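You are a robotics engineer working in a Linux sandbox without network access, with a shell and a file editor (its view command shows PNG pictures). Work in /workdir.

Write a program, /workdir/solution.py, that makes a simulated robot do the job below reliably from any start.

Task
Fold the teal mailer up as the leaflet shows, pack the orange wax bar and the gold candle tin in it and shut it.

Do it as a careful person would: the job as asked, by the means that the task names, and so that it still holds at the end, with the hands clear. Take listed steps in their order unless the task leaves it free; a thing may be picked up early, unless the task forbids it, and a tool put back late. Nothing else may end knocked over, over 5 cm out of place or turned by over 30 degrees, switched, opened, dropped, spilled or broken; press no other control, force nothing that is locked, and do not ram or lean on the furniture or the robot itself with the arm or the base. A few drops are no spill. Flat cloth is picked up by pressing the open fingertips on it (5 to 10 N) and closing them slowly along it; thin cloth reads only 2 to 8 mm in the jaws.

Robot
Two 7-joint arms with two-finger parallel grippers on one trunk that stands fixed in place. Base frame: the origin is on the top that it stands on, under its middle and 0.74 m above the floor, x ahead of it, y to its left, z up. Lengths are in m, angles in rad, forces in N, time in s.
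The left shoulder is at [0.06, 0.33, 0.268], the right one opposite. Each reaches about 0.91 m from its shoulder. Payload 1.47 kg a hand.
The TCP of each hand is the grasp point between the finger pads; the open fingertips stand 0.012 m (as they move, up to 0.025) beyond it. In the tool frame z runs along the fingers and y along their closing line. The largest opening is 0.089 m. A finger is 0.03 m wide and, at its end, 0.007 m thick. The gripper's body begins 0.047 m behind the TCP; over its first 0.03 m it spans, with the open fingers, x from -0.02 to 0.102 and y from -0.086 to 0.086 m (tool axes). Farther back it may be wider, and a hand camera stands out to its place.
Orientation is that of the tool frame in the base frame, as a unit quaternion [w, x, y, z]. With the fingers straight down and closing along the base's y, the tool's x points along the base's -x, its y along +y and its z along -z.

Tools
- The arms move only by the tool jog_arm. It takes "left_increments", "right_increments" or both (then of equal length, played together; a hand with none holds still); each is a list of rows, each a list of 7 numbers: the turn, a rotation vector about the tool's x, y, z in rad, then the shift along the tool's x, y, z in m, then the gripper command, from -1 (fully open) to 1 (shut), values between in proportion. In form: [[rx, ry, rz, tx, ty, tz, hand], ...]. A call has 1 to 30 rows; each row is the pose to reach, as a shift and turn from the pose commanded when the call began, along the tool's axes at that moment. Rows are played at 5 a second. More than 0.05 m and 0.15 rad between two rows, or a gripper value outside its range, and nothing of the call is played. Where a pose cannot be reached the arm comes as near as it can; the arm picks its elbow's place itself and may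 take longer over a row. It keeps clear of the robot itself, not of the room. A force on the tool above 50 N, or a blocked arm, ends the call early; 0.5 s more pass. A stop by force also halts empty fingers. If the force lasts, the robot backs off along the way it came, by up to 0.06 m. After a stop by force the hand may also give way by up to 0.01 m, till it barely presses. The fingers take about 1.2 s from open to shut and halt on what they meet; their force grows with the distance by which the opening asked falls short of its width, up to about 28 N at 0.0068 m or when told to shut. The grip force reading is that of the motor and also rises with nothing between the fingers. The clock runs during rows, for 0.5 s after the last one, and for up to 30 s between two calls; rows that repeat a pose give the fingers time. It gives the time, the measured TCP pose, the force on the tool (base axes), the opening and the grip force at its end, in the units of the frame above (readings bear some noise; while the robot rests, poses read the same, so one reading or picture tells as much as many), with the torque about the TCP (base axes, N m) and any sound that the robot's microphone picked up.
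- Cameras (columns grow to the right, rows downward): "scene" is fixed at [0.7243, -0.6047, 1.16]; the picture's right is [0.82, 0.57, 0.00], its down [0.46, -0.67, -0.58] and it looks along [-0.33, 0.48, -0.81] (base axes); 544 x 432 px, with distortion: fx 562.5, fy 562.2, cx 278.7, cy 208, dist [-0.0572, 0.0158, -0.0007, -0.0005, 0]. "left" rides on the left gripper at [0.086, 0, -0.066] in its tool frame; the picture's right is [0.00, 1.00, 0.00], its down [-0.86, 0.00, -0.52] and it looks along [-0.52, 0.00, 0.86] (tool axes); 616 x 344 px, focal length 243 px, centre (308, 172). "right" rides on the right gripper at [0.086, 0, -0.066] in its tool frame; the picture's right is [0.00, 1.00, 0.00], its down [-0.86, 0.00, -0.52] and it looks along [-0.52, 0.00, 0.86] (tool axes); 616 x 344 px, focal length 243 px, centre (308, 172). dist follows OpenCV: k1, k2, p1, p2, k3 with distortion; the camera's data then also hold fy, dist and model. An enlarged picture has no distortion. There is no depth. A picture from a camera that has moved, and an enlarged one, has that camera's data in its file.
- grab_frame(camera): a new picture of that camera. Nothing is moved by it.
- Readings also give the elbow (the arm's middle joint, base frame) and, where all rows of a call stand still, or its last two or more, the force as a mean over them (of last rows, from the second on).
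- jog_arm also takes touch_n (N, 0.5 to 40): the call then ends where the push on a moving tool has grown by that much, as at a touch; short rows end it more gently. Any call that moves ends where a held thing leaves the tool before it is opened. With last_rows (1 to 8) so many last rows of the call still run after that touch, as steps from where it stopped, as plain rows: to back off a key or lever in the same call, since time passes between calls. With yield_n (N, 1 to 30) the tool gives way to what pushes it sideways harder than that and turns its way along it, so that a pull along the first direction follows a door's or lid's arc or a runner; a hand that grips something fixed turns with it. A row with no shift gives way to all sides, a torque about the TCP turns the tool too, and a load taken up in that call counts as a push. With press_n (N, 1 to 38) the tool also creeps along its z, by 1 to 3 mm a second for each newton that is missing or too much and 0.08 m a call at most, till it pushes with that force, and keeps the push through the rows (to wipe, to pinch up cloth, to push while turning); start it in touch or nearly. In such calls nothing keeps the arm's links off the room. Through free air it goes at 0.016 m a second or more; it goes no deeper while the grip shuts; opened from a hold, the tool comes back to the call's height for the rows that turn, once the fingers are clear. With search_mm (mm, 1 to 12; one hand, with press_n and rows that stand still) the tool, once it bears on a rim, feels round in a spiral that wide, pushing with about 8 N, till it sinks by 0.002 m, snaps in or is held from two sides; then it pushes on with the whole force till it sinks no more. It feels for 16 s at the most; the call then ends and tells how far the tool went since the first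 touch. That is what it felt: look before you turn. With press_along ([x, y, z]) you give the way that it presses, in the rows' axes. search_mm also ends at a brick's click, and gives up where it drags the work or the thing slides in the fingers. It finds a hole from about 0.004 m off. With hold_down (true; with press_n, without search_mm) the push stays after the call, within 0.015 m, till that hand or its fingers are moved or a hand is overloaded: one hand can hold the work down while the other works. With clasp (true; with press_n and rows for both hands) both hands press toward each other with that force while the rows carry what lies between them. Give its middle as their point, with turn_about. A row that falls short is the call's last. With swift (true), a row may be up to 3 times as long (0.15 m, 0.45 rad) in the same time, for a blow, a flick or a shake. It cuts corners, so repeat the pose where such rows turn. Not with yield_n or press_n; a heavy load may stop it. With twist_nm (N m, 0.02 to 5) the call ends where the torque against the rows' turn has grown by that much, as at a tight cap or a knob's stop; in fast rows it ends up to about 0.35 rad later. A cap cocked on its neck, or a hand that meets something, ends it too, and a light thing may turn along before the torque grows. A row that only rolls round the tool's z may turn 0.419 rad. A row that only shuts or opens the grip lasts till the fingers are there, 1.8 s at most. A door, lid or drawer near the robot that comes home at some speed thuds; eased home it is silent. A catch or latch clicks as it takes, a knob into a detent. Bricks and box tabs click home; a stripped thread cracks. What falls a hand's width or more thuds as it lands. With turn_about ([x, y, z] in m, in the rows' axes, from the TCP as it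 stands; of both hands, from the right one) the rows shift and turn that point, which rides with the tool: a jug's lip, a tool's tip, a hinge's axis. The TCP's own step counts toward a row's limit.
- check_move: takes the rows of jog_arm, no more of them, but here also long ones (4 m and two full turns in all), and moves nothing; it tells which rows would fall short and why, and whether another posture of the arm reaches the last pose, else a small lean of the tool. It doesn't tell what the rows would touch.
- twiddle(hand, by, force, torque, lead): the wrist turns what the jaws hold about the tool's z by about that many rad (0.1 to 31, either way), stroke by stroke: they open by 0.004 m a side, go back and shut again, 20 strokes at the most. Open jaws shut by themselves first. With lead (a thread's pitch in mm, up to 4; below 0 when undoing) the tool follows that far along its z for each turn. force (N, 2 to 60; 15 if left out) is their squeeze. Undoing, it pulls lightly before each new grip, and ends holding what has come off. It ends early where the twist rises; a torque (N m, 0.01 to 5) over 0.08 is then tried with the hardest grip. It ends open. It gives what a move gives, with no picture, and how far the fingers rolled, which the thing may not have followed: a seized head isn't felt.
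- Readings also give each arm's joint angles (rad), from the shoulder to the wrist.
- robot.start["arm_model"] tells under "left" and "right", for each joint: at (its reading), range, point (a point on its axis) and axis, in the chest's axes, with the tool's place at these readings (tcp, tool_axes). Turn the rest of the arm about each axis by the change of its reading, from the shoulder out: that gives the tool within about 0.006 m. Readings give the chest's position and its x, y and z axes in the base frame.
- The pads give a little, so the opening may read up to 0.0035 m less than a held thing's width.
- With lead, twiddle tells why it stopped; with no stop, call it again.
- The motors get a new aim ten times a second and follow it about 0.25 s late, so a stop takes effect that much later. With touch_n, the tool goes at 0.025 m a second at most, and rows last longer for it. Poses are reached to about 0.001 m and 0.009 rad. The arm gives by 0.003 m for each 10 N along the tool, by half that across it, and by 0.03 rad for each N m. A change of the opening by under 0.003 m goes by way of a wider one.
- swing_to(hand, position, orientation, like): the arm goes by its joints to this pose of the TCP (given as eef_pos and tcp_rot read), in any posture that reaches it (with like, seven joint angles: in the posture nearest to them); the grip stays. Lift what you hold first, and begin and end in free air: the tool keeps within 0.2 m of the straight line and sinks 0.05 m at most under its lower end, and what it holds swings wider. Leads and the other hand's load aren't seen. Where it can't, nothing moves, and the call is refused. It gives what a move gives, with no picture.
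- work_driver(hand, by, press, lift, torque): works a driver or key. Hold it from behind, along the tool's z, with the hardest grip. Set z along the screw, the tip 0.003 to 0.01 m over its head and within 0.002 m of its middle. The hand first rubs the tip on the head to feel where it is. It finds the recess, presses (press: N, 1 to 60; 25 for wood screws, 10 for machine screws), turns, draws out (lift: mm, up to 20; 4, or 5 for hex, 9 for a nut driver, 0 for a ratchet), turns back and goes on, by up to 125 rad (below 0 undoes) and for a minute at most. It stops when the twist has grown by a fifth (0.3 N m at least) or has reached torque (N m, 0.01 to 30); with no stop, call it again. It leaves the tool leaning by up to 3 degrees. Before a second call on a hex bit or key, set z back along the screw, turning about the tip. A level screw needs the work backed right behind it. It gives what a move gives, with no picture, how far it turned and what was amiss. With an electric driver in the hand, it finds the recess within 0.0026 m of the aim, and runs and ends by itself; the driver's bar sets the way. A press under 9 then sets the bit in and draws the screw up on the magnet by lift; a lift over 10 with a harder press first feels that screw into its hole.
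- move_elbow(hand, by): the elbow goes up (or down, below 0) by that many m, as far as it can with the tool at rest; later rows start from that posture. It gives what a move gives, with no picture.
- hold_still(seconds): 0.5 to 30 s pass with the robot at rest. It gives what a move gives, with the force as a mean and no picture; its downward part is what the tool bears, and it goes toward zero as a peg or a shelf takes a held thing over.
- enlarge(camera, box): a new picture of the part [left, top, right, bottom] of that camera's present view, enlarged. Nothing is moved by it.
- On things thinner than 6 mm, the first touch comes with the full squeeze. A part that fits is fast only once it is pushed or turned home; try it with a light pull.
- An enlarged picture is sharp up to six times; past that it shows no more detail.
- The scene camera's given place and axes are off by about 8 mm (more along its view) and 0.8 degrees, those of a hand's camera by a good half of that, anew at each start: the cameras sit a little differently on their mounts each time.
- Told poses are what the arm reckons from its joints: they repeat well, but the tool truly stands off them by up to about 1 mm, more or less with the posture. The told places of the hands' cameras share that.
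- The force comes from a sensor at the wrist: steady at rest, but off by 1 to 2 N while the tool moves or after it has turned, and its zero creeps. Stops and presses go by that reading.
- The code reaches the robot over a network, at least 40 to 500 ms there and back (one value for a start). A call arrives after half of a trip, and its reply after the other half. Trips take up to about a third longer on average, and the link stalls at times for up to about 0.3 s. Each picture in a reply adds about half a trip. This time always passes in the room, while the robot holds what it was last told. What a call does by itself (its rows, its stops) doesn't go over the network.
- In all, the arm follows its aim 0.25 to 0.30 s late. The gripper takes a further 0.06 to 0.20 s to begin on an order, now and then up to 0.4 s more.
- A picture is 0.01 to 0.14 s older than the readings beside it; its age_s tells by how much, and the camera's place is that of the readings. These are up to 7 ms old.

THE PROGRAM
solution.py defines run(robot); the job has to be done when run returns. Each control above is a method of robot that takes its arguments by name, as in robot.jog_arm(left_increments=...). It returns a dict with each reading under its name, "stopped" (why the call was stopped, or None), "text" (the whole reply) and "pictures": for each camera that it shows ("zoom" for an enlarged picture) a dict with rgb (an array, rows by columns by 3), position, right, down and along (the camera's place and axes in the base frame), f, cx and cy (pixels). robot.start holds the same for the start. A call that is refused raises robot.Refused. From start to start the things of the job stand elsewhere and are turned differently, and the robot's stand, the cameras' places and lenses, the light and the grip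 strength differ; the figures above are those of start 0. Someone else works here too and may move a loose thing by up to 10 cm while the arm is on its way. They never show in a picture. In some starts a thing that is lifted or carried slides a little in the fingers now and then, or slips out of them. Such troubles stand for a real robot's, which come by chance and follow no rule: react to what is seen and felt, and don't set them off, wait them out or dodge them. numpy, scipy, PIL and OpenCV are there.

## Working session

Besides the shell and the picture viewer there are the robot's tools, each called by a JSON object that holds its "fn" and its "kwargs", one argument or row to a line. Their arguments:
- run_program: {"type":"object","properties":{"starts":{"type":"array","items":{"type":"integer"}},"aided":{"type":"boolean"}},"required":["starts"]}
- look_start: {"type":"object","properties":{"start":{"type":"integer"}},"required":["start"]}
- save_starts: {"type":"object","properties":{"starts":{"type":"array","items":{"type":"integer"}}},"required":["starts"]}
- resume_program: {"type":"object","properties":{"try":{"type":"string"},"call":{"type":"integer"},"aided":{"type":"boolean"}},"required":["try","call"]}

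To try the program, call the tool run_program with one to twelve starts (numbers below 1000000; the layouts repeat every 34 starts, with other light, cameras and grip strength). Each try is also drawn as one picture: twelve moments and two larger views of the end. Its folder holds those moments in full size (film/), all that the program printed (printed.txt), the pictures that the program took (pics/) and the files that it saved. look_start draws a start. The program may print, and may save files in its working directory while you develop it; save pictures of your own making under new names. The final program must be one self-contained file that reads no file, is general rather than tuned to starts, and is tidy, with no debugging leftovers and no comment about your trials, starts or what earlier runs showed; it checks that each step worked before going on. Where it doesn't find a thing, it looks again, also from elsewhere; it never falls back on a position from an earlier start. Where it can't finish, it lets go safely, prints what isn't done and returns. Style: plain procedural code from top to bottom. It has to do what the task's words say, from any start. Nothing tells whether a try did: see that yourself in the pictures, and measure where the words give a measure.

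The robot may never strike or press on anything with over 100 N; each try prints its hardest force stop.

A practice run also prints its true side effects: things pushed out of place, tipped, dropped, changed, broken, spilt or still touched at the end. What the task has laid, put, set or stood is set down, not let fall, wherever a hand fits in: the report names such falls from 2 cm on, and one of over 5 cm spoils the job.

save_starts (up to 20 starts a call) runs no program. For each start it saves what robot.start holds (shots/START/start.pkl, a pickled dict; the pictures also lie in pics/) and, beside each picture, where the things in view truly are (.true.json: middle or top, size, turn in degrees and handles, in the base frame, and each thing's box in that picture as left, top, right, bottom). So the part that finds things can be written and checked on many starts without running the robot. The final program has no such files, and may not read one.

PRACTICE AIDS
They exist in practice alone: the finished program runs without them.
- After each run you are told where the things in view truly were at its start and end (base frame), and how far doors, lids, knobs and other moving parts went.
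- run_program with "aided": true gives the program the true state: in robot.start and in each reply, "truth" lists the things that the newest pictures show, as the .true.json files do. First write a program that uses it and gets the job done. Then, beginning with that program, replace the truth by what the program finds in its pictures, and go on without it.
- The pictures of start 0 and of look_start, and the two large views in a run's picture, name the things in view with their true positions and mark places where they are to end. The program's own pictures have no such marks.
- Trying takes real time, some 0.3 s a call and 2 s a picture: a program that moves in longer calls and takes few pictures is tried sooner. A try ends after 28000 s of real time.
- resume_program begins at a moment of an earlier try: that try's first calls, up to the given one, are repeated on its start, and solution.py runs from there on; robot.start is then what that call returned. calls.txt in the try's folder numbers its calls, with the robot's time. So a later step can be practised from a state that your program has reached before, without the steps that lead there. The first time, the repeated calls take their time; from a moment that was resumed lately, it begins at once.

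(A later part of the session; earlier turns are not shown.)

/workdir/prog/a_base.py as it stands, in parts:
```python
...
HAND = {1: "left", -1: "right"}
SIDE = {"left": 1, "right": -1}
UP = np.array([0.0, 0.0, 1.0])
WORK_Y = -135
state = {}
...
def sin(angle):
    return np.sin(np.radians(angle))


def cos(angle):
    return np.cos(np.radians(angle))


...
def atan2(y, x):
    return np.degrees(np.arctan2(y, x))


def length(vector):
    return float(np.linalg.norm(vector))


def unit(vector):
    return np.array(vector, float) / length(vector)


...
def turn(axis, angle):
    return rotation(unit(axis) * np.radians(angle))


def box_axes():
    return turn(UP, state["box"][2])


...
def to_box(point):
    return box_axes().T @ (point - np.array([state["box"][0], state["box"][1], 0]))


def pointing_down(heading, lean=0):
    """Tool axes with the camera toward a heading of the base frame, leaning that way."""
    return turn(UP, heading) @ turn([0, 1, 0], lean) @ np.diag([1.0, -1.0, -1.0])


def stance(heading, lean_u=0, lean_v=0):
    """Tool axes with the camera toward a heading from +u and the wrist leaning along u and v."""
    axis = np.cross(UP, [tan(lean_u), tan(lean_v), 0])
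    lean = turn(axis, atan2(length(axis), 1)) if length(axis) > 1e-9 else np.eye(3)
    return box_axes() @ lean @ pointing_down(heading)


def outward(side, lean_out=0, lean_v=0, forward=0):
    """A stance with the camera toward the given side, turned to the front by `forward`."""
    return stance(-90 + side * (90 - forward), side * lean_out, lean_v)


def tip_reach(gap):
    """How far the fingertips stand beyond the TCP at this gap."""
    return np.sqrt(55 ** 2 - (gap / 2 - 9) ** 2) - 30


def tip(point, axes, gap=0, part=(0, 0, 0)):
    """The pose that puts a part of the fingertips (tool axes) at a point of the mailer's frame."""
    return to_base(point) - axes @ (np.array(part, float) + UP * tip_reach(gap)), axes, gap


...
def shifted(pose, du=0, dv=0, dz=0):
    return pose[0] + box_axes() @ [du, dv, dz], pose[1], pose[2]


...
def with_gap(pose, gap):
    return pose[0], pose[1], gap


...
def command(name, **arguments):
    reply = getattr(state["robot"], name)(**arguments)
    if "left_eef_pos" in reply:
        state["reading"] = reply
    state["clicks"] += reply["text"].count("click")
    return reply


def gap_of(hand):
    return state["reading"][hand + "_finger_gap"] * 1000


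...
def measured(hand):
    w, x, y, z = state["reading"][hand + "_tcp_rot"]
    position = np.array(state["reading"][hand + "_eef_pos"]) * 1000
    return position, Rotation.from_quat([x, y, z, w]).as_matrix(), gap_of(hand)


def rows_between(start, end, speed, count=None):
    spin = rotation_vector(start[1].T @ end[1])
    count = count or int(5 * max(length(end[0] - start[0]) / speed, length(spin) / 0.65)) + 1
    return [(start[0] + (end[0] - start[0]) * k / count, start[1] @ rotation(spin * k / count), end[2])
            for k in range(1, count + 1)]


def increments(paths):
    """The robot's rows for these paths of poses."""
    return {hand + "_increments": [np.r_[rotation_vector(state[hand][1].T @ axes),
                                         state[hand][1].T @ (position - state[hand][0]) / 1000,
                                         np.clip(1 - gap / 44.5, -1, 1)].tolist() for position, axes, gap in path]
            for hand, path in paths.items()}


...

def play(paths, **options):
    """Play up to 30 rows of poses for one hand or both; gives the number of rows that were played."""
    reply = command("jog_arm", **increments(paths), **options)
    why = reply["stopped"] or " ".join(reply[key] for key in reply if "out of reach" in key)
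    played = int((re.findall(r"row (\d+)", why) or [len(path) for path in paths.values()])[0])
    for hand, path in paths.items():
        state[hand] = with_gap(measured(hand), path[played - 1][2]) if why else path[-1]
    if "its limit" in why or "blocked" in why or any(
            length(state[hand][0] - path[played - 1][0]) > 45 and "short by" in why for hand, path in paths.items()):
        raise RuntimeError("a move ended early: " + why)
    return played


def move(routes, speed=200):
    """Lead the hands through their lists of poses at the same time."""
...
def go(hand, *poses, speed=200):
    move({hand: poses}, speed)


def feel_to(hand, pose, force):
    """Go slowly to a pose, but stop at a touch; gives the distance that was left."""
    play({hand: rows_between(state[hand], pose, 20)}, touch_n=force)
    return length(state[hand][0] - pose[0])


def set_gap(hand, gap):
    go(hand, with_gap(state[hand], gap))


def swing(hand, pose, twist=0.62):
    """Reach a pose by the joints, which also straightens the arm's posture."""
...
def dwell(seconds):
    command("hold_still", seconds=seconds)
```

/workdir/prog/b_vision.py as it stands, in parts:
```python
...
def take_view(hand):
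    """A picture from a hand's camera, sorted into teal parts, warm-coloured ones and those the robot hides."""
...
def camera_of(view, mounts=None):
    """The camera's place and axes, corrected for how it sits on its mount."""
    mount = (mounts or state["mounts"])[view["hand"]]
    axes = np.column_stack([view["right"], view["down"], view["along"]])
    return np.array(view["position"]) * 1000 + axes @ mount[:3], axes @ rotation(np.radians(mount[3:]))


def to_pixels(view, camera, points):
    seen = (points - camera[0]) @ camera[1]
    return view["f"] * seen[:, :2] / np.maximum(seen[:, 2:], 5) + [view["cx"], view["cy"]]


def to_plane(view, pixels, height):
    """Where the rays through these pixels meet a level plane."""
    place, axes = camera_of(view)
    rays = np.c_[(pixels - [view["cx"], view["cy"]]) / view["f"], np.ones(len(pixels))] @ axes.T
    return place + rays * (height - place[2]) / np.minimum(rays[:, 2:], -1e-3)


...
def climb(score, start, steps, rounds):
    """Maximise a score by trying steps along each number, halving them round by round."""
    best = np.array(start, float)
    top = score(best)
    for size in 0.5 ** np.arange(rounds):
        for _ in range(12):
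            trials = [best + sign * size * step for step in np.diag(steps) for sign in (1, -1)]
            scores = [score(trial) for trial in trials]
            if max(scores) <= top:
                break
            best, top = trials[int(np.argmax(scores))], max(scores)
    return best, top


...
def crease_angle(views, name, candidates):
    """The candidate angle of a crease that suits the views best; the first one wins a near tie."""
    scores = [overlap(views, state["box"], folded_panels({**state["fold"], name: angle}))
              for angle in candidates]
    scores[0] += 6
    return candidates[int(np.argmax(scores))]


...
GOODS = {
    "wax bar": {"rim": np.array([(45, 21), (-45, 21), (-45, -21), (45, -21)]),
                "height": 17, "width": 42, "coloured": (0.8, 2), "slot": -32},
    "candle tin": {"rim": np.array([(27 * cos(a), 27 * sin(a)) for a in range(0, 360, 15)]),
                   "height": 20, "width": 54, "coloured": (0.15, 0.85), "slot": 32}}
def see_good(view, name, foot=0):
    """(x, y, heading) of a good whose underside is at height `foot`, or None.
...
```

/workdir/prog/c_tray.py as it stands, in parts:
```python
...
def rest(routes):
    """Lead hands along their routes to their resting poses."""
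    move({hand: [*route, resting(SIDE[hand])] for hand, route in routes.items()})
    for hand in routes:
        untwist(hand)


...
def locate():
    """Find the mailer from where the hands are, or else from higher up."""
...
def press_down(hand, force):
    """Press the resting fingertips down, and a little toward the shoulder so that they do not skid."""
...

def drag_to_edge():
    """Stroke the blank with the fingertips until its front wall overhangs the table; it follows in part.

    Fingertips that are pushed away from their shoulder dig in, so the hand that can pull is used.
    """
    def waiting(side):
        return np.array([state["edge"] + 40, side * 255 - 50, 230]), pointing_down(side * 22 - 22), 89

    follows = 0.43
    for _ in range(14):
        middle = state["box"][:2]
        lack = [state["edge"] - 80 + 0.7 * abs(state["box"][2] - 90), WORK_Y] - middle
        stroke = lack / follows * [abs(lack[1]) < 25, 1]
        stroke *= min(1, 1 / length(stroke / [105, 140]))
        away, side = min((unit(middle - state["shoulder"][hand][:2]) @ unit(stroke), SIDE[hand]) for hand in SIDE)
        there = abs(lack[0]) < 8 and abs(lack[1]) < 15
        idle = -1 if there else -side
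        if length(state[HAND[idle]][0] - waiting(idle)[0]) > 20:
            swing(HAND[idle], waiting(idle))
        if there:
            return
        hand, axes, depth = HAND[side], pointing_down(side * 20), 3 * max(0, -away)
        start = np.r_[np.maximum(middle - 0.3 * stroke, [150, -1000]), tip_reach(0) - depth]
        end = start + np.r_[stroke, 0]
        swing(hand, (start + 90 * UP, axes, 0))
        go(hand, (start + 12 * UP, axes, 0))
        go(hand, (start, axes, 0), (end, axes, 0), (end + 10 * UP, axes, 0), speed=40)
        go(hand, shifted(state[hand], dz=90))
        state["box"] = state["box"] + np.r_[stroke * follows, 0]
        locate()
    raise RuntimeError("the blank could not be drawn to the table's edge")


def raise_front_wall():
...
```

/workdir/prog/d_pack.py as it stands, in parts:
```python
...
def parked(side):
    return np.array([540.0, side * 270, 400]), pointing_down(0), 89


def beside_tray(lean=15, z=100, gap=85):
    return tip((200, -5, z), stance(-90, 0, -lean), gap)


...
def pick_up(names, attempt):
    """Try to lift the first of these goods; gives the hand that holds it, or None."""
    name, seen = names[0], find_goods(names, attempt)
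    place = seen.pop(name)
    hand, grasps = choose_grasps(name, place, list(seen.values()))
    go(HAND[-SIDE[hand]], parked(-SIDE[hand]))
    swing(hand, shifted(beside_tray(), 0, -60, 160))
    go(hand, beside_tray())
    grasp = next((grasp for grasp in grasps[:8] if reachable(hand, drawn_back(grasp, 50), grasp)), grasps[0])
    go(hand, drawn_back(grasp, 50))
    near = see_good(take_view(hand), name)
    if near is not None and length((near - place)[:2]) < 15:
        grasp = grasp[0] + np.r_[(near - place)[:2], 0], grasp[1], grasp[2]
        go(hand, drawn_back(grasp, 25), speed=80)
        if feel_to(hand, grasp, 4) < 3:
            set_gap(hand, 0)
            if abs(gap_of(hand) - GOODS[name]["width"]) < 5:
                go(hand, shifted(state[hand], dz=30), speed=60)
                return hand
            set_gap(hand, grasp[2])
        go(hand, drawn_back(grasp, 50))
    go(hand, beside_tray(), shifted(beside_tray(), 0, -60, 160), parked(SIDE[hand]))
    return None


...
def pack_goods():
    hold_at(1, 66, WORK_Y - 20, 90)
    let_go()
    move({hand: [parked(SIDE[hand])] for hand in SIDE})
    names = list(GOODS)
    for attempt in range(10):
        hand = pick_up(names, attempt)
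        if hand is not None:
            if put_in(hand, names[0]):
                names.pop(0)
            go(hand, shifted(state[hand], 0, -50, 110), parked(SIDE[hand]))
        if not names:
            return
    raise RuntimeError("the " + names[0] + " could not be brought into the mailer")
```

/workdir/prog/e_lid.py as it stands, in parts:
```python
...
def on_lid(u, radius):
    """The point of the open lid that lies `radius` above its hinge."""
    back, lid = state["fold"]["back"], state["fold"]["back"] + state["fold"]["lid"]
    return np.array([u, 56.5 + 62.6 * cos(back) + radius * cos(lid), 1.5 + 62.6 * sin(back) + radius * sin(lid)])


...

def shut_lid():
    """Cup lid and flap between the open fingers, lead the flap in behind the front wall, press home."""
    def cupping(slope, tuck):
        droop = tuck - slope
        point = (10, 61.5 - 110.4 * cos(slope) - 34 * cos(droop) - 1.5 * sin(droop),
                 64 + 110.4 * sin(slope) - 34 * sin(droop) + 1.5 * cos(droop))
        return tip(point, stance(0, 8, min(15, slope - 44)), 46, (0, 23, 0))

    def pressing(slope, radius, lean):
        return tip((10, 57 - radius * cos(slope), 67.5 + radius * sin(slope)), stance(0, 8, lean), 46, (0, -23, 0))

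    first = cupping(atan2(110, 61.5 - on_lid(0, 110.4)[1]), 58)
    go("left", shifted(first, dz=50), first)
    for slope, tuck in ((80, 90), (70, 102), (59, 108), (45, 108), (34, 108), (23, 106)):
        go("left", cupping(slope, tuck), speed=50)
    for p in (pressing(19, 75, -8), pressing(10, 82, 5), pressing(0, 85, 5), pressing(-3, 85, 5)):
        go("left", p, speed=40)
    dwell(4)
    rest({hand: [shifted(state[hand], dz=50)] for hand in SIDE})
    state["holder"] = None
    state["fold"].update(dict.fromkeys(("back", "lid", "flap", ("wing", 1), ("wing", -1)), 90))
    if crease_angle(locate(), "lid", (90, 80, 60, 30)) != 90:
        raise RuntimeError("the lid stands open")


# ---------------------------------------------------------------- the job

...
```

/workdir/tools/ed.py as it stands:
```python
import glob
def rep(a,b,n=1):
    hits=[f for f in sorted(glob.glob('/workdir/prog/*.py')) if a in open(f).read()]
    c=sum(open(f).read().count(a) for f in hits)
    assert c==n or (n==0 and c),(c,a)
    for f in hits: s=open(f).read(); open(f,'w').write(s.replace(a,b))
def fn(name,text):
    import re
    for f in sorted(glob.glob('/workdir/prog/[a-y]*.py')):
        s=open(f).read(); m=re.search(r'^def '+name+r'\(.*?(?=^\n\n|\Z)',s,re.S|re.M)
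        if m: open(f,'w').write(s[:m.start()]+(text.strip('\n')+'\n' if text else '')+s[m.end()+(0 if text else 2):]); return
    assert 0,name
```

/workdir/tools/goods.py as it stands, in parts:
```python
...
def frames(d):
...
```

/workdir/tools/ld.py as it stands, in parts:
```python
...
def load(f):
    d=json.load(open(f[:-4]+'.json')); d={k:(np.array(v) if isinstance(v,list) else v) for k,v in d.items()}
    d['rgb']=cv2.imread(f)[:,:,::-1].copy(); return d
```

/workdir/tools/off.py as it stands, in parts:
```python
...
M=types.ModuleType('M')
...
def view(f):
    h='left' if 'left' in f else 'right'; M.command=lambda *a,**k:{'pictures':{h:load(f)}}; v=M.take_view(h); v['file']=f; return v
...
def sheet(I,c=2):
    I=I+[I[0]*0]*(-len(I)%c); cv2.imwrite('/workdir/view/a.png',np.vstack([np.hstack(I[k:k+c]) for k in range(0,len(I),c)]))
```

```bash
cd /workdir && cat > tools/f <<'P'
#!/bin/bash
# f [run] [tail]: verdict per start
cd /workdir/runs; r=${1:-l}; [ $r = l ] && r=$(ls | tail -1 | cut -c1-3); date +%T
for d in ${r}*; do echo "#### $d $(grep '^==' $d/say.txt | tail -1 | cut -c1-215)"; grep -q FAILED $d/say.txt && grep -v '|  $' $d/say.txt | tail -n ${2:-4} | cut -c1-200; done; true
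P
chmod +x tools/f; tools/f
```

```text
13:15:27
#### 058_start10 == 1 raise_front_wall call 10 edge 403.0 M(263 -40 2 102 0) bar(346 266 9 85 0) tin(101 129 10 -174 0)
== 1 raise_front_wall call 10 edge 403.0 M(263 -40 2 102 0) bar(346 266 9 85 0) tin(101 129 10 -174 0)
15 32s drag_to_edge Fl(-7 0 -2) R | M(272 -115 2 100 0) 
18   fit 0.90 (271.1 -113.6 99.9) d(8 -14 -2) err(-0.9 1.4 -0.1) 
FAILED RuntimeError('a move ended early: stopped in row 7 (right hand): the force on the tool passed its limit at 50 N (the readings are from after the stop); the commanded pose is now the measured on
#### 058_start11 == 1 raise_front_wall call 10 edge 301.0 M(166 -48 2 104 0) bar(221 314 9 -111 0) tin(5 158 10 -2 0)
== 1 raise_front_wall call 10 edge 301.0 M(166 -48 2 104 0) bar(221 314 9 -111 0) tin(5 158 10 -2 0)
15 30s drag_to_edge R q(1.1 -0.4 -0.1 3.1 -0.1 0.4 1.5) | M(171 -121 2 102 0) 
18   fit 0.88 (168.6 -120.8 101.2) d(4 -15 -3) err(-2.4 0.2 -0.8) 
FAILED RuntimeError('a move ended early: stopped in row 6 (right hand): the force on the tool passed its limit at 50 N (the readings are from after the stop); the commanded pose is now the measured on
#### 058_start13 == END call 274 F=89 B=91 fe-=90 fe+=90 be-=90 be+=90 o-=90 t-=88 i-=92 o+=90 t+=81 i+=99 lid=91 w-=90 w+=91 tk=88 M(256 -34 2 87 0) bar(261 -69 12 -2 0) tin(259 -2 13 61 0)
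#### 058_start17 == END call 283 F=89 B=88 fe-=90 fe+=90 be-=90 be+=90 o-=90 t-=84 i-=95 o+=90 t+=82 i+=98 lid=91 w-=89 w+=89 tk=88 M(345 -36 2 87 0) bar(339 -69 12 -3 0) tin(346 -9 13 138 0)
#### 058_start19 == END call 279 F=89 B=91 fe-=90 fe+=90 be-=90 be+=90 o-=90 t-=86 i-=93 o+=90 t+=80 i+=99 lid=91 w-=89 w+=89 tk=88 M(240 -36 2 87 0) bar(233 -69 12 -5 0) tin(243 -2 13 -61 0)
#### 058_start22 == END call 304 F=89 B=91 fe-=90 fe+=90 be-=90 be+=90 o-=90 t-=82 i-=97 o+=90 t+=80 i+=99 lid=91 w-=89 w+=89 tk=88 M(346 -32 2 88 0) bar(339 -69 12 -3 0) tin(345 -2 13 -117 0)
#### 058_start24 == END call 291 F=89 B=91 fe-=90 fe+=90 be-=90 be+=90 o-=90 t-=85 i-=95 o+=90 t+=81 i+=98 lid=91 w-=89 w+=89 tk=88 M(295 -35 2 85 0) bar(283 -71 12 175 0) tin(295 -3 13 75 0)
#### 058_start28 == END call 330 F=89 B=90 fe-=90 fe+=90 be-=90 be+=90 o-=90 t-=83 i-=96 o+=90 t+=81 i+=98 lid=91 w-=89 w+=90 tk=88 M(298 -32 2 88 0) bar(290 -67 12 -2 0) tin(296 -4 13 85 0)
#### 058_start3 == END call 299 F=90 B=88 fe-=90 fe+=90 be-=90 be+=90 o-=90 t-=83 i-=96 o+=90 t+=82 i+=98 lid=93 w-=89 w+=91 tk=86 M(359 -33 2 87 0) bar(354 -71 12 -4 0) tin(359 -3 13 114 0)
#### 058_start33 == END call 295 F=89 B=90 fe-=90 fe+=90 be-=90 be+=90 o-=90 t-=85 i-=94 o+=90 t+=81 i+=98 lid=91 w-=89 w+=91 tk=88 M(301 -33 2 87 0) bar(295 -72 12 177 0) tin(298 -3 13 -15 0)
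#### 058_start5 == 1 raise_front_wall call 10 edge 400.0 M(247 -39 2 86 0) bar(118 197 9 -126 0) tin(239 288 10 115 0)
== 1 raise_front_wall call 10 edge 400.0 M(247 -39 2 86 0) bar(118 197 9 -126 0) tin(239 288 10 115 0)
15 29s drag_to_edge R | M(256 -111 2 84 0) 
18   fit 0.94 (254.5 -110.6 83.9) d(8 -11 -2) err(-1.5 0.4 -0.1) 
FAILED RuntimeError('a move ended early: stopped in row 9 (right hand): the force on the tool passed its limit at 50 N (the readings are from after the stop); the commanded pose is now the measured on
#### 058_start7 == END call 296 F=90 B=89 fe-=90 fe+=90 be-=90 be+=90 o-=90 t-=83 i-=96 o+=90 t+=81 i+=98 lid=82 w-=90 w+=89 tk=97 M(311 -41 2 84 0) bar(317 -76 12 -4 0) tin(316 -8 13 127 0)
```

```bash
cd /workdir && for s in 7 3 22; do sed -n '/check w-/,$p' runs/058_start$s/say.txt | grep -v '|  $' | sed 's/ bar(.*//' | cut -c1-150; done; python - <<'P'
import cv2,numpy as np,glob
I=[cv2.imread(f) for s in (7,22) for f in sorted(glob.glob(f'runs/058_start{s}/pics/*.png'))[-2:]]
cv2.imwrite('view/a.png',np.vstack([np.hstack(I[k:k+2]) for k in (0,2)]))
P
```

```text
   check w- 89 (0 -55 -102)
273 486s fold_wings_a L g3.2 Fr(-1 5 24) | tk=102 tin(299 -10 15 131 1) 
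275 493s fold_wings_a L g2.8 Fr(-1 3 22) | tk=64 
276 494s fold_wings_a L Fr(1 3 22) | tk=58 
278 499s fold_wings_a swing_to left |
280   fit 0.81 (296.6 -41.5 87.0) d(5 -3 -1) err(0.6 0.5 -1.0) front=90 lid=0 back=86 o-=91
   check flap 57 (0 -66 -394)
== 7 shut_lid call 280 edge 351.0 F=90 B=85 fe-=90 fe+=90 be-=90 be+=90 o-=90 t-=83 i-=96 o+=90 t+=81 i+=98 lid=2 w-=90 w+=89 tk=58 M(296 -42 2 88 0)
281 501s shut_lid L Fr(1 3 22) | lid=4 tk=60 
282 503s shut_lid L Fr(1 3 22) | B=87 lid=14 tk=88 
283 504s shut_lid L Fl(3 -1 6) Fr(1 2 22) | B=89 lid=21 tk=102 
284 506s shut_lid L e(-0 -1 3) Fr(1 2 22) | lid=32 tk=108 
285 507s shut_lid L g47.3 Fr(0 3 22) | lid=46 
286 508s shut_lid L g47.6 Fr(1 2 22) | lid=57 
287 509s shut_lid L g47.9 Fr(1 2 22) | lid=69 
288 510s shut_lid L | tk=104 !!['STOP stopped in row 2 (left hand): the held thing left the tool; the comman']
289 512s shut_lid L | lid=78 tk=100 M(303 -41 2 86 0)
290 513s shut_lid L e(-1 2 7) g47.9 Fl(6 6 20) | lid=82 tk=96 
291 514s shut_lid L e(-3 1 7) g50.0 Fl(2 6 18) | M(312 -42 2 84 0)
293 521s shut_lid L R e(1 -4 10) |
296   fit 0.93 (310.1 -39.7 83.5) d(14 2 -3) err(-0.9 1.3 -0.5) lid=89 back=92
   check lid 90 (0 -45 -201 -611)
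== END call 296 F=90 B=89 fe-=90 fe+=90 be-=90 be+=90 o-=90 t-=83 i-=96 o+=90 t+=81 i+=98 lid=82 w-=90 w+=89 tk=97 M(311 -41 2 84 0)
   check w- 89 (0 -59 -174)
277 552s fold_wings_a L g2.8 Fr(-0 4 24) | tk=99 
278 556s fold_wings_a hold_still  | tin(349 -6 14 117 0) 
279 559s fold_wings_a L g3.2 Fr(-0 4 24) | tk=60 
280 560s fold_wings_a L Fr(1 3 24) | tk=57 
284   fit 0.86 (350.4 -35.4 89.8) d(2 1 0) err(0.4 0.6 -0.2) lid=3 back=86 w-=83 flap=52
   check flap 57 (0 -94 -433)
== 7 shut_lid call 284 edge 403.0 F=90 B=86 fe-=90 fe+=90 be-=90 be+=90 o-=90 t-=83 i-=96 o+=90 t+=82 i+=98 lid=3 w-=89 w+=92 tk=56 M(350 -36 2 90 1)
285 568s shut_lid L Fr(2 2 23) | lid=5 tk=58 
286 569s shut_lid L Fr(2 2 23) | lid=16 tk=87 
287 571s shut_lid L e(0 -1 2) Fr(2 2 23) | B=88 lid=24 tk=98 
288 572s shut_lid L e(0 -2 3) Fr(2 2 23) | lid=35 tk=103 
289 574s shut_lid L e(0 -1 3) Fr(2 2 23) | lid=48 
290 575s shut_lid L e(-0 -2 2) Fr(2 2 23) | lid=60 tk=105 
291 576s shut_lid L g47.1 Fr(2 2 23) | lid=71 
292 578s shut_lid L e(-0 3 -2) | tk=101 M(351 -34 2 90 0)
293 579s shut_lid L | lid=80 tk=97 M(359 -33 2 87 0)
294 580s shut_lid L | lid=92 tk=88 
295 581s shut_lid L Fl(1 2 7) | lid=93 tk=86 
299   fit 0.97 (359.4 -33.2 86.8) d(9 2 -3) err(0.4 -0.2 -0.2) lid=92 back=89 o-=85
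   check lid 90 (0 -44 -214 -685)
== END call 299 F=90 B=88 fe-=90 fe+=90 be-=90 be+=90 o-=90 t-=83 i-=96 o+=90 t+=82 i+=98 lid=93 w-=89 w+=91 tk=86 M(359 -33 2 87 0)
   check w- 89 (0 -41 -29)
280 498s fold_wings_a R | tin(337 -4 13 -115 0) 
282 503s fold_wings_a L g2.7 Fr(-1 4 20) | tk=101 
284 510s fold_wings_a L g2.7 Fr(-1 4 20) | tk=62 
285 512s fold_wings_a L Fr(-1 3 20) | tk=58 
289   fit 0.94 (339.2 -34.2 90.8) d(1 0 0) err(0.2 -1.2 -0.2) lid=5 back=84
   check flap 57 (0 -53 -410)
== 7 shut_lid call 289 edge 403.0 F=89 B=84 fe-=90 fe+=90 be-=90 be+=90 o-=90 t-=82 i-=97 o+=90 t+=81 i+=99 lid=4 w-=87 w+=89 tk=58 M(339 -33 2 91 0)
290 519s shut_lid L Fr(-1 2 19) | tk=62 
291 520s shut_lid L Fl(-1 0 6) Fr(-1 2 19) | B=87 lid=14 tk=89 
292 522s shut_lid L Fl(-1 -1 8) Fr(-1 2 20) | B=91 lid=18 tk=103 
293 523s shut_lid L e(-0 -0 3) g48.0 Fl(-1 0 10) Fr(-1 2 19) | lid=26 tk=110 
294 524s shut_lid L g48.5 Fl(-3 0 8) Fr(-1 2 20) | lid=41 tk=112 
295 525s shut_lid L g48.5 Fl(-5 -0 7) Fr(-1 2 19) | lid=53 
296 526s shut_lid L g48.0 Fl(-6 -0 5) Fr(-1 2 20) | lid=65 
297 528s shut_lid L | lid=68 tk=104 !!['STOP stopped in row 2 (left hand): the held thing left the tool; the comman']
298 529s shut_lid L | lid=77 tk=100 M(346 -32 2 88 0)
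299 530s shut_lid L | lid=89 w-=89 tk=91 
300 531s shut_lid L Fl(-1 2 8) | lid=91 tk=88 
304   fit 0.97 (345.4 -32.4 88.3) d(6 2 -2) err(-0.6 -0.4 0.3) lid=85 back=93
   check lid 90 (0 -54 -210 -626)
== END call 304 F=89 B=91 fe-=90 fe+=90 be-=90 be+=90 o-=90 t-=82 i-=97 o+=90 t+=80 i+=99 lid=91 w-=89 w+=89 tk=88 M(346 -32 2 88 0)
```

View /workdir/view/a.png

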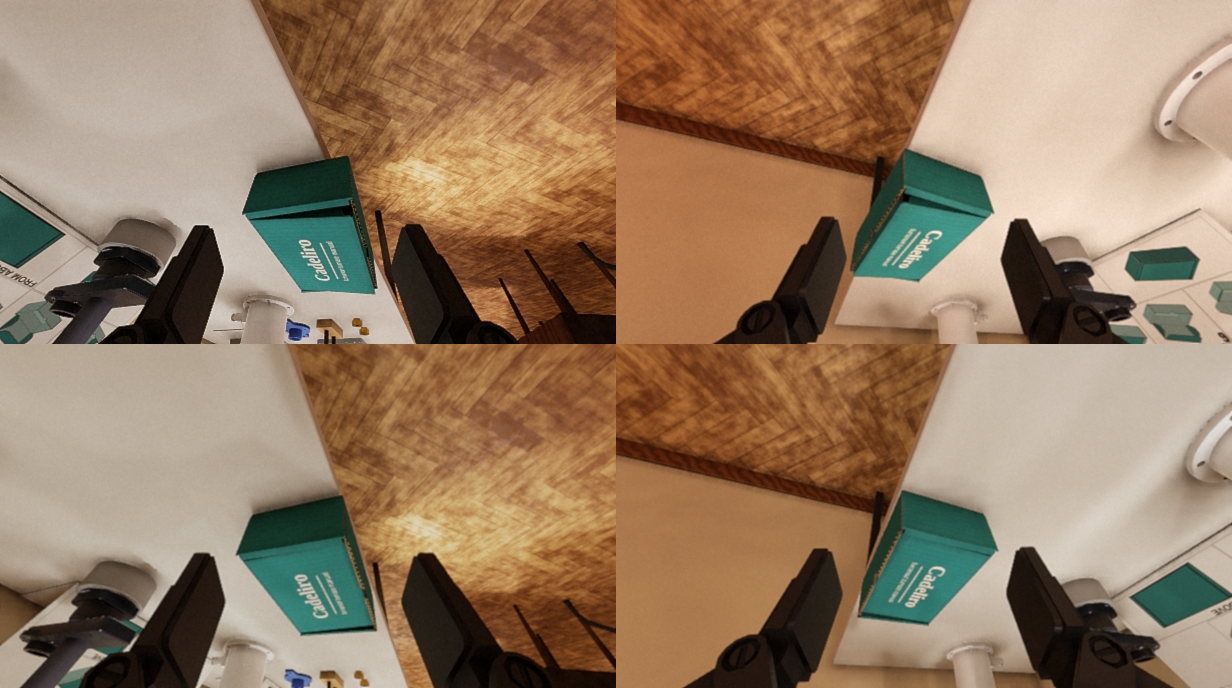

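```bash
cd /workdir && cat > tools/gd.py <<'P'
# goods in the box frame over time
import sys,glob,json,numpy as np,re
for d in sorted(glob.glob(f'runs/{sys.argv[1]}*')):
    T={}; last={}; out={'orange wax bar':'','gold candle tin':''}
    who={int(l.split()[0]):l.split()[2][:8] for l in open(d+'/say.txt') if re.match(r'\d+ \d+s ',l)}
    for l in open(d+'/log.jsonl'):
        e=json.loads(l); N={t['name']:t for t in e['r'].get('truth') or []}
        if 'teal mailer' not in N: continue
        m=N['teal mailer']; a=np.radians(m['yaw'])
        for k in out:
            if k in N:
                D=(np.array(N[k]['centre'])-m['centre'])*1000; p=np.array([D[0]*np.cos(a)+D[1]*np.sin(a),-D[0]*np.sin(a)+D[1]*np.cos(a)])
                if abs(p[0])<90 and D[2]<13 and np.abs(p-last.get(k,1e9)).max()>3: last[k]=p; out[k]+=f" {who.get(e['n'],'')}({p[0]:.0f},{p[1]:.0f})"
    print(d[9:],'bar',out['orange wax bar'],'| tin',out['gold candle tin'])
P
python tools/gd.py 058; tools/s 058 'see.*(30,|None)|grasp|!!|check_move.*short' 130 | grep -v 'click\|held thing\|put_in.*changed by'
```

```text
start10 bar  | tin 
start11 bar  | tin 
start13 bar  put_in(-34,-5) | tin  put_in(32,-1)
start17 bar  put_in(-32,5) | tin  put_in(28,1)
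start19 bar  put_in(-30,6) slide_to(-33,6) | tin  put_in(34,0)
start22 bar  put_in(-33,6) put_in(-37,6) | tin  put_in(30,3)
start24 bar  put_in(-35,9) | tin  put_in(32,4)
start28 bar  put_in(-33,8) | tin  put_in(29,3)
start3 bar  put_in(-34,4) put_in(-37,4) | tin  put_in(30,3)
start33 bar  put_in(-33,3) put_in(-38,3) | tin  put_in(30,4)
start5 bar  | tin 
start7 bar  put_in(-30,-8) put_in(-35,-8) | tin  put_in(32,-1)
13:15:56
#### 058_start10
#### 058_start11
#### 058_start13
   grasp right heading -48 lean 28
179   see wax bar (30,) (234 46 -1) true(244 45 37 0)
184 328s put_in Fl(-0 -7 -2) R e(-0 -0 15) g42.0 | bar(242 -191 25 4 16) !!['STOP stopped in row 4 (right hand): the force on the 
   grasp left heading -60 lean 20
202   see candle tin (30,) (240 40 1) true(246 41 40 66)
266 464s shut_lid L | lid=67 tk=105 M(249 -36 2 89 0) bar(256 -70 12 1 0) tin(252 -3 13 63 0) !!['STOP stopped in row 2 (left hand
#### 058_start17
   grasp left heading -6 lean 28
187   see wax bar (30,) (344 43 -2) true(346 45 38 179)
   grasp right heading 0 lean 28
210   see candle tin (30,) (335 41 34) true(341 43 40 144)
215 390s put_in R e(0 -0 5) g54.4 | tin(333 -128 20 142 9) !!['STOP stopped in row 7 (right hand): the force on the tool changed b
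#### 058_start19
   grasp right heading -4 lean 20
185   see wax bar (30,) (240 41 4) true(239 44 38 0)
   grasp left heading -40 lean 28
208   see candle tin (30,) (247 50 37) true(249 48 40 123)
#### 058_start22
   grasp right heading -72 lean 12
207   see wax bar (30,) (343 45 0) true(340 45 38 179)
   grasp right heading 0 lean 12
222 check_move right hand would fall short: row 1 (row 1: the arm is stretched; short by 0.011 m and 0.0 rad; no clear posture rea
231   see candle tin (30,) (343 45 23) true(342 44 40 67)
#### 058_start24
   grasp right heading -3 lean 28
186 check_move right hand would fall short: row 1 (row 1: the arm is stretched; short by 0.014 m and 0.017 rad; no clear posture r
195   see wax bar (30,) (291 43 -3) true(287 46 37 0)
200 359s put_in R e(-0 0 14) g41.9 | bar(272 -189 21 -179 11) !!['STOP stopped in row 4 (right hand): the force on the tool change
   grasp left heading -40 lean 28
218   see candle tin (30,) (290 45 48) true(289 44 40 81)
283 498s shut_lid L g49.9 | lid=67 tk=105 M(288 -37 2 88 0) tin(287 -5 13 78 0) !!['STOP stopped in row 2 (left hand): the held th
#### 058_start28
   grasp right heading -31 lean 28
   grasp left heading -23 lean 28
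233   see wax bar (30,) (297 45 -2) true(293 46 34 0)
238 446s put_in L e(-0 -0 12) g41.9 | bar(278 -186 20 2 10) !!['STOP stopped in row 5 (left hand): the force on the tool changed b
   grasp right heading 0 lean 12
256   see candle tin (30,) (291 47 23) true(291 47 40 88)
322 591s shut_lid L | tk=105 M(292 -33 2 89 0) bar(285 -68 12 -1 0) tin(290 -4 13 86 0) !!['STOP stopped in row 2 (left hand): the
#### 058_start3
   grasp right heading -66 lean 28
202   see wax bar (30,) (343 44 -1) true(344 45 39 179)
   grasp right heading -20 lean 28
225   see candle tin (30,) (339 44 21) true(341 44 40 119)
292 578s shut_lid L e(-0 3 -2) | tk=101 M(351 -34 2 90 0) bar(348 -71 12 -1 0) tin(349 -4 13 117 0) !!['STOP stopped in row 2 (lef
#### 058_start33
   grasp left heading -3 lean 28
198   see wax bar (30,) (294 45 -2) true(293 46 37 178)
203 374s put_in L e(0 -0 7) g42.0 | bar(280 -187 18 -179 9) !!['STOP stopped in row 7 (left hand): the force on the tool changed b
   grasp right heading -20 lean 28
221   see candle tin (30,) (291 43 12) true(291 44 40 168)
#### 058_start5
#### 058_start7
   grasp right heading -44 lean 28
196   see wax bar (30,) (285 46 -1) true(300 46 38 179)
201 363s put_in R e(-1 0 11) g42.0 | bar(293 -189 24 4 14) !!['STOP stopped in row 5 (right hand): the force on the tool changed b
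   grasp right heading -20 lean 28
219   see candle tin (30,) (284 43 26) true(292 44 40 136)
```

```bash
cd /workdir && grep -E 'see|pick_up.*bar|put_in.*bar' runs/058_start7/say.txt | cut -c1-120; python - <<'P'
import sys,pickle; sys.path.insert(0,'/workdir/tools')
from goods import *
I=[]
for d,ns in (('runs/058_start7',range(186,197)),('runs/058_start13',range(170,180))):
    M.state.update(pickle.load(open(d+'/stage1.pkl','rb'))[2]); print(M.state['mounts'])
    for f,n,h,T,R in frames(d):
        if n in ns and h=='right':
            M.state['reading']=R; v=view(f); t=T['orange wax bar']; c=np.array(t['centre'])*1000; print(n,t['tilt']); foot=30*(c[2]>20); o=M.see_good(v,'wax bar',foot); im=v['rgb'][:,:,::-1].copy()
            for p,z0,col in ((np.r_[c[:2],t['yaw']],c[2]-8.5,(0,255,0)),(o,foot,(255,0,0))):
                rim=M.GOODS['wax bar']['rim']@M.turn(M.UP,p[2])[:2,:2].T+p[:2]
                for z in (0,17): cv2.polylines(im,[M.to_pixels(v,M.camera_of(v),np.c_[rim,[z0+z]*4]).round().astype(np.int32)],True,col)
            I.append(im[80:290,170:450])
sheet(I,4)
P
```

```text
183   see wax bar  (60 226 136) true(62 224 9 135)
183   see candle tin  (222 343 17) true(222 341 10 115)
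190   see wax bar  (56 227 135) true(62 224 9 135)
194 354s pick_up R e(-3 4 -2) g42.0 Fr(-6 3 -2) | bar(57 220 36 -44 8) 
195 356s put_in R g42.0 | bar(300 46 38 -1 7) 
196   see wax bar (30,) (285 46 -1) true(300 46 38 179)
199 360s put_in R g42.0 | bar(293 -188 85 4 15) 
200 362s put_in R g42.0 | bar(293 -188 32 4 15) 
201 363s put_in R e(-1 0 11) g42.0 | bar(293 -189 24 4 14) !!['STOP stopped in row 5 (right hand): the force on the tool
202 364s put_in R | bar(294 -188 12 3 0) 
206   see candle tin  (223 343 3) true(222 341 10 115)
213   see candle tin  (215 343 18) true(222 341 10 115)
219   see candle tin (30,) (284 43 26) true(292 44 40 136)
225 403s put_in R | bar(294 -193 12 4 0) tin(285 -126 13 134 0) 
{'left': array([ 3.45, -0.3 ,  2.79, -0.13,  0.04,  0.55]), 'right': array([ 0.82,  1.61, -5.07, -0.19,  0.17, -0.24])}
190 0
196 7
{'left': array([ 0.9 , -0.45,  5.38, -0.  ,  0.32, -0.41]), 'right': array([ 3.05,  3.53, -2.8 ,  0.22,  0.07,  0.04])}
173 0
179 9
```

View /workdir/view/a.png

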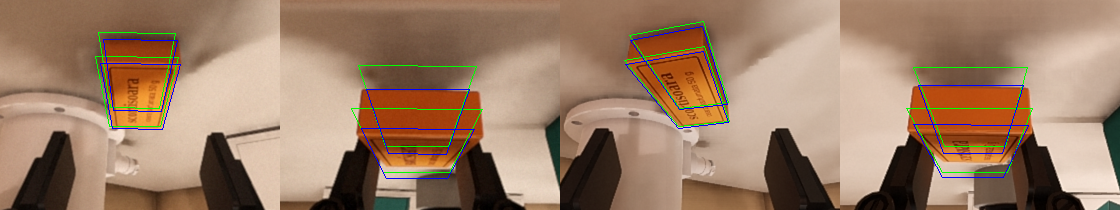

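```bash
cd /workdir && python - <<'P'
import sys; sys.path.insert(0,'tools')
from ed import *
fn('see_good','''def see_good(view, name, foot=0, held=False):
    """(x, y, heading) of a good whose underside is at about the height `foot`, or None.

    It is known by its outline and by the share of it that is warm in colour: the tin has a pale label.
    """
    def likeness(numbers):
        x, y, heading, nearer, tilt = numbers
        corners = solid @ (turn(box_axes()[:, 0], tilt) @ turn(UP, heading)).T + middle_at(x, y, nearer)
        model = cv2.convexHull(to_pixels(view, camera, corners).astype(np.float32))
        shared = cv2.intersectConvexConvex(model, hull)[0]
        return shared / (cv2.contourArea(model) + cv2.contourArea(hull) - shared) - doubt

    def middle_at(x, y, nearer):
        middle = np.array([x, y, foot + good["height"] / 2])
        return middle + nearer * unit(camera[0] - middle)

    good, camera = GOODS[name], camera_of(view)
    solid = np.array([(*point, z * good["height"]) for point in good["rim"] for z in (-0.5, 0.5)])
    grid = np.indices(view["warmth"].shape)[::-1].reshape(2, -1).T
    spots = to_plane(view, grid, foot + good["height"] / 2)[:, :2].reshape(*view["warmth"].shape, 2)
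    allowed = ((spots > [-90, -470]) & (spots < [state["edge"] + 5 + 40 * held, 470])).all(2)
    allowed &= (np.linalg.norm(spots - camera[0][:2], axis=2) < 470) & ~view["hidden"]
    if held:
        allowed &= np.linalg.norm(spots - state[view["hand"]][0][:2], axis=2) < 110
    best, top = None, 0.75
    for level in (0.11, 0.19, 0.3, 0.46):
        mask = allowed & (view["warmth"] > level)
        labels = ndimage.label(cv2.dilate(mask.astype(np.uint8), np.ones((3, 3), np.uint8)))[0] * mask
        for label in np.flatnonzero(np.bincount(labels.ravel())[1:] > 80) + 1:
            patch = labels == label
            centre, radius = cv2.minEnclosingCircle(spots[patch].astype(np.float32))
            if not 20 < radius < 90 or np.percentile(view["warmth"][patch], 97) < 0.36:
                continue
            hull = cv2.convexHull(grid[patch.ravel()].astype(np.float32))
            coloured = patch.sum() / (cv2.contourArea(hull) + cv2.arcLength(hull, True) / 2)
            doubt = 0 if good["coloured"][0] < coloured < good["coloured"][1] else 0.14
            start = max((np.r_[centre, heading, 0, 0] for heading in range(0, 180, 20)), key=likeness)
            (x, y, heading, nearer, _), score = climb(likeness, start, [4, 4, 8, 6 * held, 5 * held], 4)
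            if score > top:
                best, top = np.r_[middle_at(x, y, nearer)[:2], heading], score
    return best
''')
rep("for step in np.diag(steps) for sign","for step in np.diag(steps) if step.any() for sign")
P
cat > /tmp/t.py <<'P'
import sys,pickle,re; sys.path.insert(0,'/workdir/tools')
from goods import *
for d in sorted(glob.glob('runs/058*')):
    if not os.path.exists(d+'/stage6.pkl'): continue
    M.state.update(pickle.load(open(d+'/stage6.pkl','rb'))[2]); S=open(d+'/say.txt').read(); s=d[9:]
    H={int(a):b for a,b in re.findall(r'(\d+)   see (wax bar|candle tin) \(30,\)',S)}
    for f,n,h,T,R in frames(d):
        if n in H:
            M.state['reading']=R; M.state[h]=M.measured(h); v=view(f); t=T[{'w':'orange ','c':'gold '}[H[n][0]]+H[n]]; c=np.array(t['centre'])*1000
            o=M.see_good(v,H[n],30,True); s+=f" {H[n]} {None if o is None else (o[:2]-c[:2]).round(1)}"
    print(s)
P
python /tmp/t.py
```

```text
start13 wax bar [-2.7 -0.2] candle tin [-2.9 -0.7]
start17 wax bar [-3.1 -1.9] candle tin [-5.6 -2.1]
start19 wax bar [-1.9  0.4] candle tin [-8.5  2. ]
start22 wax bar [ 1.9 -0. ] candle tin [-4.2  1.1]
start24 wax bar [-2.8 -2.8] candle tin [-7.3  1.8]
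start28 wax bar [-2.1  0.3] candle tin [-3.1 -0.5]
start3 wax bar [-0.4 -0.8] candle tin [-2.7 -0.5]
start33 wax bar [-3.2 -1.6] candle tin [-0.8 -1.3]
start7 wax bar [-7.2 -0.9] candle tin [-4.9 -0.9]
```

```bash
cd /workdir && python - <<'P'
import sys; sys.path.insert(0,'tools')
from ed import *
fn('play','''def play(paths, **options):
    """Play up to 30 rows of poses for one hand or both; gives the number of rows that were played."""
    reply = command("jog_arm", **increments(paths), **options)
    why = reply["stopped"] or " ".join(reply[key] for key in reply if "out of reach" in key)
    played = int((re.findall(r"row (\\d+)", why) or [len(path) for path in paths.values()])[0])
    state.update({hand: path[played - 1] for hand, path in paths.items()})
    lag = max(length(state[hand][0] - measured(hand)[0]) for hand in paths)
    if why:
        state.update({hand: with_gap(measured(hand), state[hand][2])
                      for hand in (SIDE if reply["stopped"] else paths)})
    if "its limit" in why or "blocked" in why or ("short by" in why and lag > 45):
        raise RuntimeError("a move ended early: " + why)
    return played
''')
fn('drag_to_edge','''def drag_to_edge():
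    """Stroke the blank with the fingertips until its front wall overhangs the table; it follows in part.

    Fingertips dig in when pushed away from their shoulder, so strokes to the right are the right hand's.
    """
    def stand_aside(side):
        position = np.array([state["edge"] + 40, side * 255 - 50, 230])
        if length(state[HAND[side]][0] - position) > 20:
            swing(HAND[side], (position, pointing_down(side * 22 - 22), 89))

    follows, depth = np.array([0.43, 0.53]), 3
    for _ in range(16):
        middle = state["box"][:2]
        lack = [state["edge"] - 80 + 0.7 * abs(state["box"][2] - 90), WORK_Y] - middle
        if abs(lack[0]) < 8 and abs(lack[1]) < 20:
            stand_aside(-1)
            return
        stroke = np.clip(lack / follows, [-105, -150], [105, 150]) * ([1, 0] if abs(lack[1]) < 20 else [0, 1])
        side = -1 if stroke[1] < 0 else 1
        hand, axes = HAND[side], pointing_down(side * 20)
        start = np.r_[np.maximum(middle - 0.3 * stroke, [150, -1000]),
                      tip_reach(0) + 3 - depth * (2 if stroke[1] else 1)]
        stand_aside(-side)
        swing(hand, (start + 90 * UP, axes, 0))
        go(hand, (start + 12 * UP, axes, 0))
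        go(hand, (start, axes, 0), speed=40)
        if feel_to(hand, (start + np.r_[stroke, 0], axes, 0), 16) > 5:
            depth = max(1.5, depth - 0.75)
        state["box"] = state["box"] + np.r_[(state[hand][0] - start)[:2] * follows, 0]
        go(hand, shifted(state[hand], dz=100))
        locate()
    raise RuntimeError("the blank could not be drawn to the table's edge")
''')
rep('''    play({hand: rows_between(state[hand], pose, 20)}, touch_n=force)''','''    play({hand: rows_between(state[hand], pose, 26)}, touch_n=force)''')
fn('put_in','''def holds(hand, name):
    return abs(gap_of(hand) - GOODS[name]["width"]) < 5


def put_in(hand, name):
    """Carry a held good low over the table, then over the side wall, and set it down, unless it gets lost."""
    slot = GOODS[name]["slot"]
    lean = np.degrees(np.arccos(-state[hand][1][2, 2]))
    height = 2 + 15 * sin(lean)
    go(hand, with_gap(beside_tray(lean, height + 30, GOODS[name]["width"]), 0), speed=150)
    if not holds(hand, name):
        return
    place = see_good(take_view(hand), name, 30, held=True)
    offset = 0 if place is None else np.clip(to_box(np.r_[place[:2], 0])[1] + 5, -20, 20)
    state["holder"] = hand
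    locate()
    state["holder"] = None
    axes = stance(-90, -7 * np.sign(slot), -min(lean, 22))
    go(hand, *[tip((u, v, height + z), axes) for u, v, z in ((190, -5, 80), (slot, -5, 80), (slot, 5 - offset, 76))],
       speed=150)
    if holds(hand, name):
        go(hand, tip((slot, 5 - offset, height + 26), axes), speed=80)
        feel_to(hand, shifted(state[hand], dz=-23), 3)
        set_gap(hand, GOODS[name]["width"] + 9)


def tidy_tray(hand):
    """Look into the tray and set right what lies in the way of flap or wings; gives the goods that are in it."""
    side = SIDE[hand]
    for chances in (2, 1, 0):
        go(hand, shifted(state[hand], 0, -8, max(0, 135 - state[hand][0][2])),
           tip((-10 * side, -30, 135), outward(side, 5, -5), 80))
        view = take_view(hand)
        inside = {name: place for name in GOODS if (place := see_good(view, name, 3)) is not None
                  and (np.abs(to_box(np.r_[place[:2], 0])[:2]) < [90, 55]).all()}
        astray = [name for name, place in inside.items() if lies_astray(name, place)]
        if not astray or not chances:
            return list(inside)
        set_right(hand, astray[0], inside[astray[0]])


def lies_astray(name, place):
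    u, v, _ = to_box(np.r_[place[:2], 0])
    rim = GOODS[name]["rim"] @ turn(UP, place[2] - state["box"][2])[:2, :2].T
    return abs(u - GOODS[name]["slot"]) > 15 or v + rim[:, 1].min() < -47


def set_right(hand, name, place):
    """Take a good that lies in the tray, raise it a little and set it down in its place."""
    good = GOODS[name]
    u, v, _ = to_box(np.r_[place[:2], 0])
    skew = (place[2] - state["box"][2]) % 180 - 90 if name == "wax bar" else 0
    if abs(skew) > 50:
        return
    grasp = with_gap(tip((u, v, 9), stance(skew - 90, -0.28 * u, -8), good["width"]), good["width"] + 13)
    goal = tip((good["slot"], 4, 10), stance(-90, -0.28 * good["slot"], -8), good["width"])
    go(hand, shifted(grasp, 0, -8, 90), shifted(grasp, dz=22), speed=120)
    if feel_to(hand, grasp, 4) < 3:
        set_gap(hand, 0)
        if holds(hand, name):
            go(hand, shifted(state[hand], dz=6), with_gap(shifted(goal, dz=6), 0), speed=50)
            feel_to(hand, with_gap(goal, 0), 3)
        set_gap(hand, good["width"] + 9)
''')
rep('''            if abs(gap_of(hand) - GOODS[name]["width"]) < 5:''','''            if holds(hand, name):''')
rep('''            if put_in(hand, names[0]):
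                names.pop(0)
            go(hand, shifted(state[hand], 0, -50, 110), parked(SIDE[hand]))''','''            put_in(hand, names[0])
            inside = tidy_tray(hand)
            names = [name for name in names if name not in inside]
            go(hand, tip((0, -90, 230), stance(-90), 89), parked(SIDE[hand]))''')
rep('"slot": -32','"slot": -35')
fn('shut_lid','''def shut_lid():
    """Cup lid and flap between the open fingers, lead the flap in behind the front wall, press home."""
    def cupping(slope, tuck):
        droop = tuck - slope
        point = (10, 61.5 - 110.4 * cos(slope) - 34 * cos(droop) - 1.5 * sin(droop),
                 64 + 110.4 * sin(slope) - 34 * sin(droop) + 1.5 * cos(droop))
        return tip(point, stance(0, 8, min(15, slope - 44)), 46, (0, 23, 0))

    def pressing(slope, radius, lean):
        return tip((10, 57 - radius * cos(slope), 67.5 + radius * sin(slope)), stance(0, 8, lean), 46, (0, -23, 0))

    first = cupping(atan2(110, 61.5 - on_lid(0, 110.4)[1]), 58)
    go("left", shifted(first, dz=50), first)
    go("left", *[cupping(*step) for step in ((80, 90), (70, 102), (59, 108), (45, 108), (34, 108), (23, 106))],
       speed=45)
    go("left", pressing(19, 75, -8), speed=40)
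    press_down("right", 22)
    go("left", pressing(10, 82, 5), pressing(0, 85, 5), pressing(-3, 85, 5), speed=35)
    dwell(4)
    home = measured("left")[0][2] < pressing(0, 85, 5)[0][2] + 1
    rest({hand: [shifted(state[hand], dz=50)] for hand in SIDE})
    state["holder"] = None
    state["fold"].update(dict.fromkeys(("back", "lid", "flap", ("wing", 1), ("wing", -1)), 90))
    if not home or crease_angle(locate(), "lid", (90, 75, 60, 30)) != 90:
        raise RuntimeError("the lid stands open")
''')
P
grep -h 'shut_lid' runs/058*/say.txt | grep -B1 hold_still | grep -v 'hold_still\|^--' | cut -c1-70; grep -E 'see|pick_up.*bar' runs/058_start28/say.txt | cut -c1-120 | head -8; for c in 'front' 'back 35' 'back 85' fe- fe+ be- be+ w+ w- flap; do echo -n "$c: "; grep -h -F "check $c" runs/058*/say.txt | sed 's/.*(0/(/' | tr -d '\n'; echo; done; grep -h '  fit' runs/058*/say.txt | awk '{print $3}' | sort -n | head -12 | tr '\n' ' '
```

```text
269 466s shut_lid L | lid=91 tk=88 
279 497s shut_lid L | lid=91 tk=88 
274 538s shut_lid L | lid=91 tk=88 
300 531s shut_lid L Fl(-1 2 8) | lid=91 tk=88 
286 501s shut_lid L | lid=91 tk=88 
325 594s shut_lid L Fl(1 1 7) | lid=91 tk=88 
295 581s shut_lid L Fl(1 2 7) | lid=93 tk=86 
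290 528s shut_lid L | lid=91 tk=88 
291 514s shut_lid L e(-3 1 7) g50.0 Fl(2 6 18) | M(312 -42 2 84 0) bar
204   see wax bar  (169 290 119) true(171 291 9 116)
204   see candle tin  (310 305 -4) true(312 304 10 88)
211   see wax bar  (172 290 117) true(171 291 9 116)
214 408s pick_up R g41.9 | bar(172 290 9 -31 0) 
215 410s pick_up R e(-1 -0 -5) g41.9 Fr(2 -1 -9) | bar(173 288 31 -31 7) 
220   see wax bar  (214 207 157) true(215 207 9 156)
220   see candle tin  (310 307 32) true(312 304 10 88)
227   see wax bar  (213 207 156) true(215 207 9 156)
front: ( -350 -937)( -469 -805)( -441 -788)( -457 -890)( -296 -808)( -277 -881)( -474 -851)( -451 -793)( -344 -878)
back 35: ( -598 -962)( -732 -1070)( -598 -1001)( -504 -870)( -532 -858)( -661 -958)( -541 -893)( -638 -1005)( -629 -942)
back 85: ( -504 -1034 -1339 -1287)( -582 -1292 -1344 -1266)( -467 -1089 -1303 -1316)( -516 -1165 -1366 -1338)( -479 -1086 -1331 -1326)( -530 -1168 -1298 -1288)( -532 -1053 -1349 -1330)( -514 -1115 -1350 -1335)( -560 -1222 -1343 -1287)
fe-: ( -5 -107)( -10 -110)( -13 -121)( -4 -104)( -4 -104)( 3 -101)( 1 -103)( 0 -105)( 1 -84)
fe+: ( -3 -104)( -9 -95)( -3 -94)( -15 -126)( -4 -90)( -3 -93)( -4 -114)( 0 -99)( -5 -111)
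be-: ( -45 -88)( -43 -77)( -36 -74)( -48 -88)( -45 -85)( -48 -76)( -51 -94)( -56 -97)( -45 -85)
be+: ( -56 -132)( -67 -146)( -42 -107)( -47 -102)( -56 -101)( -38 -100)( -55 -124)( -35 -80)( -63 -140)
w+: ( -39 -62)( -54 -46)( -47 -65)( -56 -103)( -70 -128)( -41 -104)( -51 -113)( -67 -133)( -55 -103)
w-: ( -50 -91)( -44 -84)( -47 -93)( -41 -29)( -65 -102)( -65 -147)( -59 -174)( -63 -247)( -55 -102)
flap: ( -104 -433)( -20 -291)( -52 -342)( -53 -410)( -100 -417)( -64 -355)( -94 -433)( -49 -348)( -66 -394)
0.46 0.50 0.51 0.54 0.54 0.54 0.55 0.57 0.57 0.57 0.62 0.63 
```

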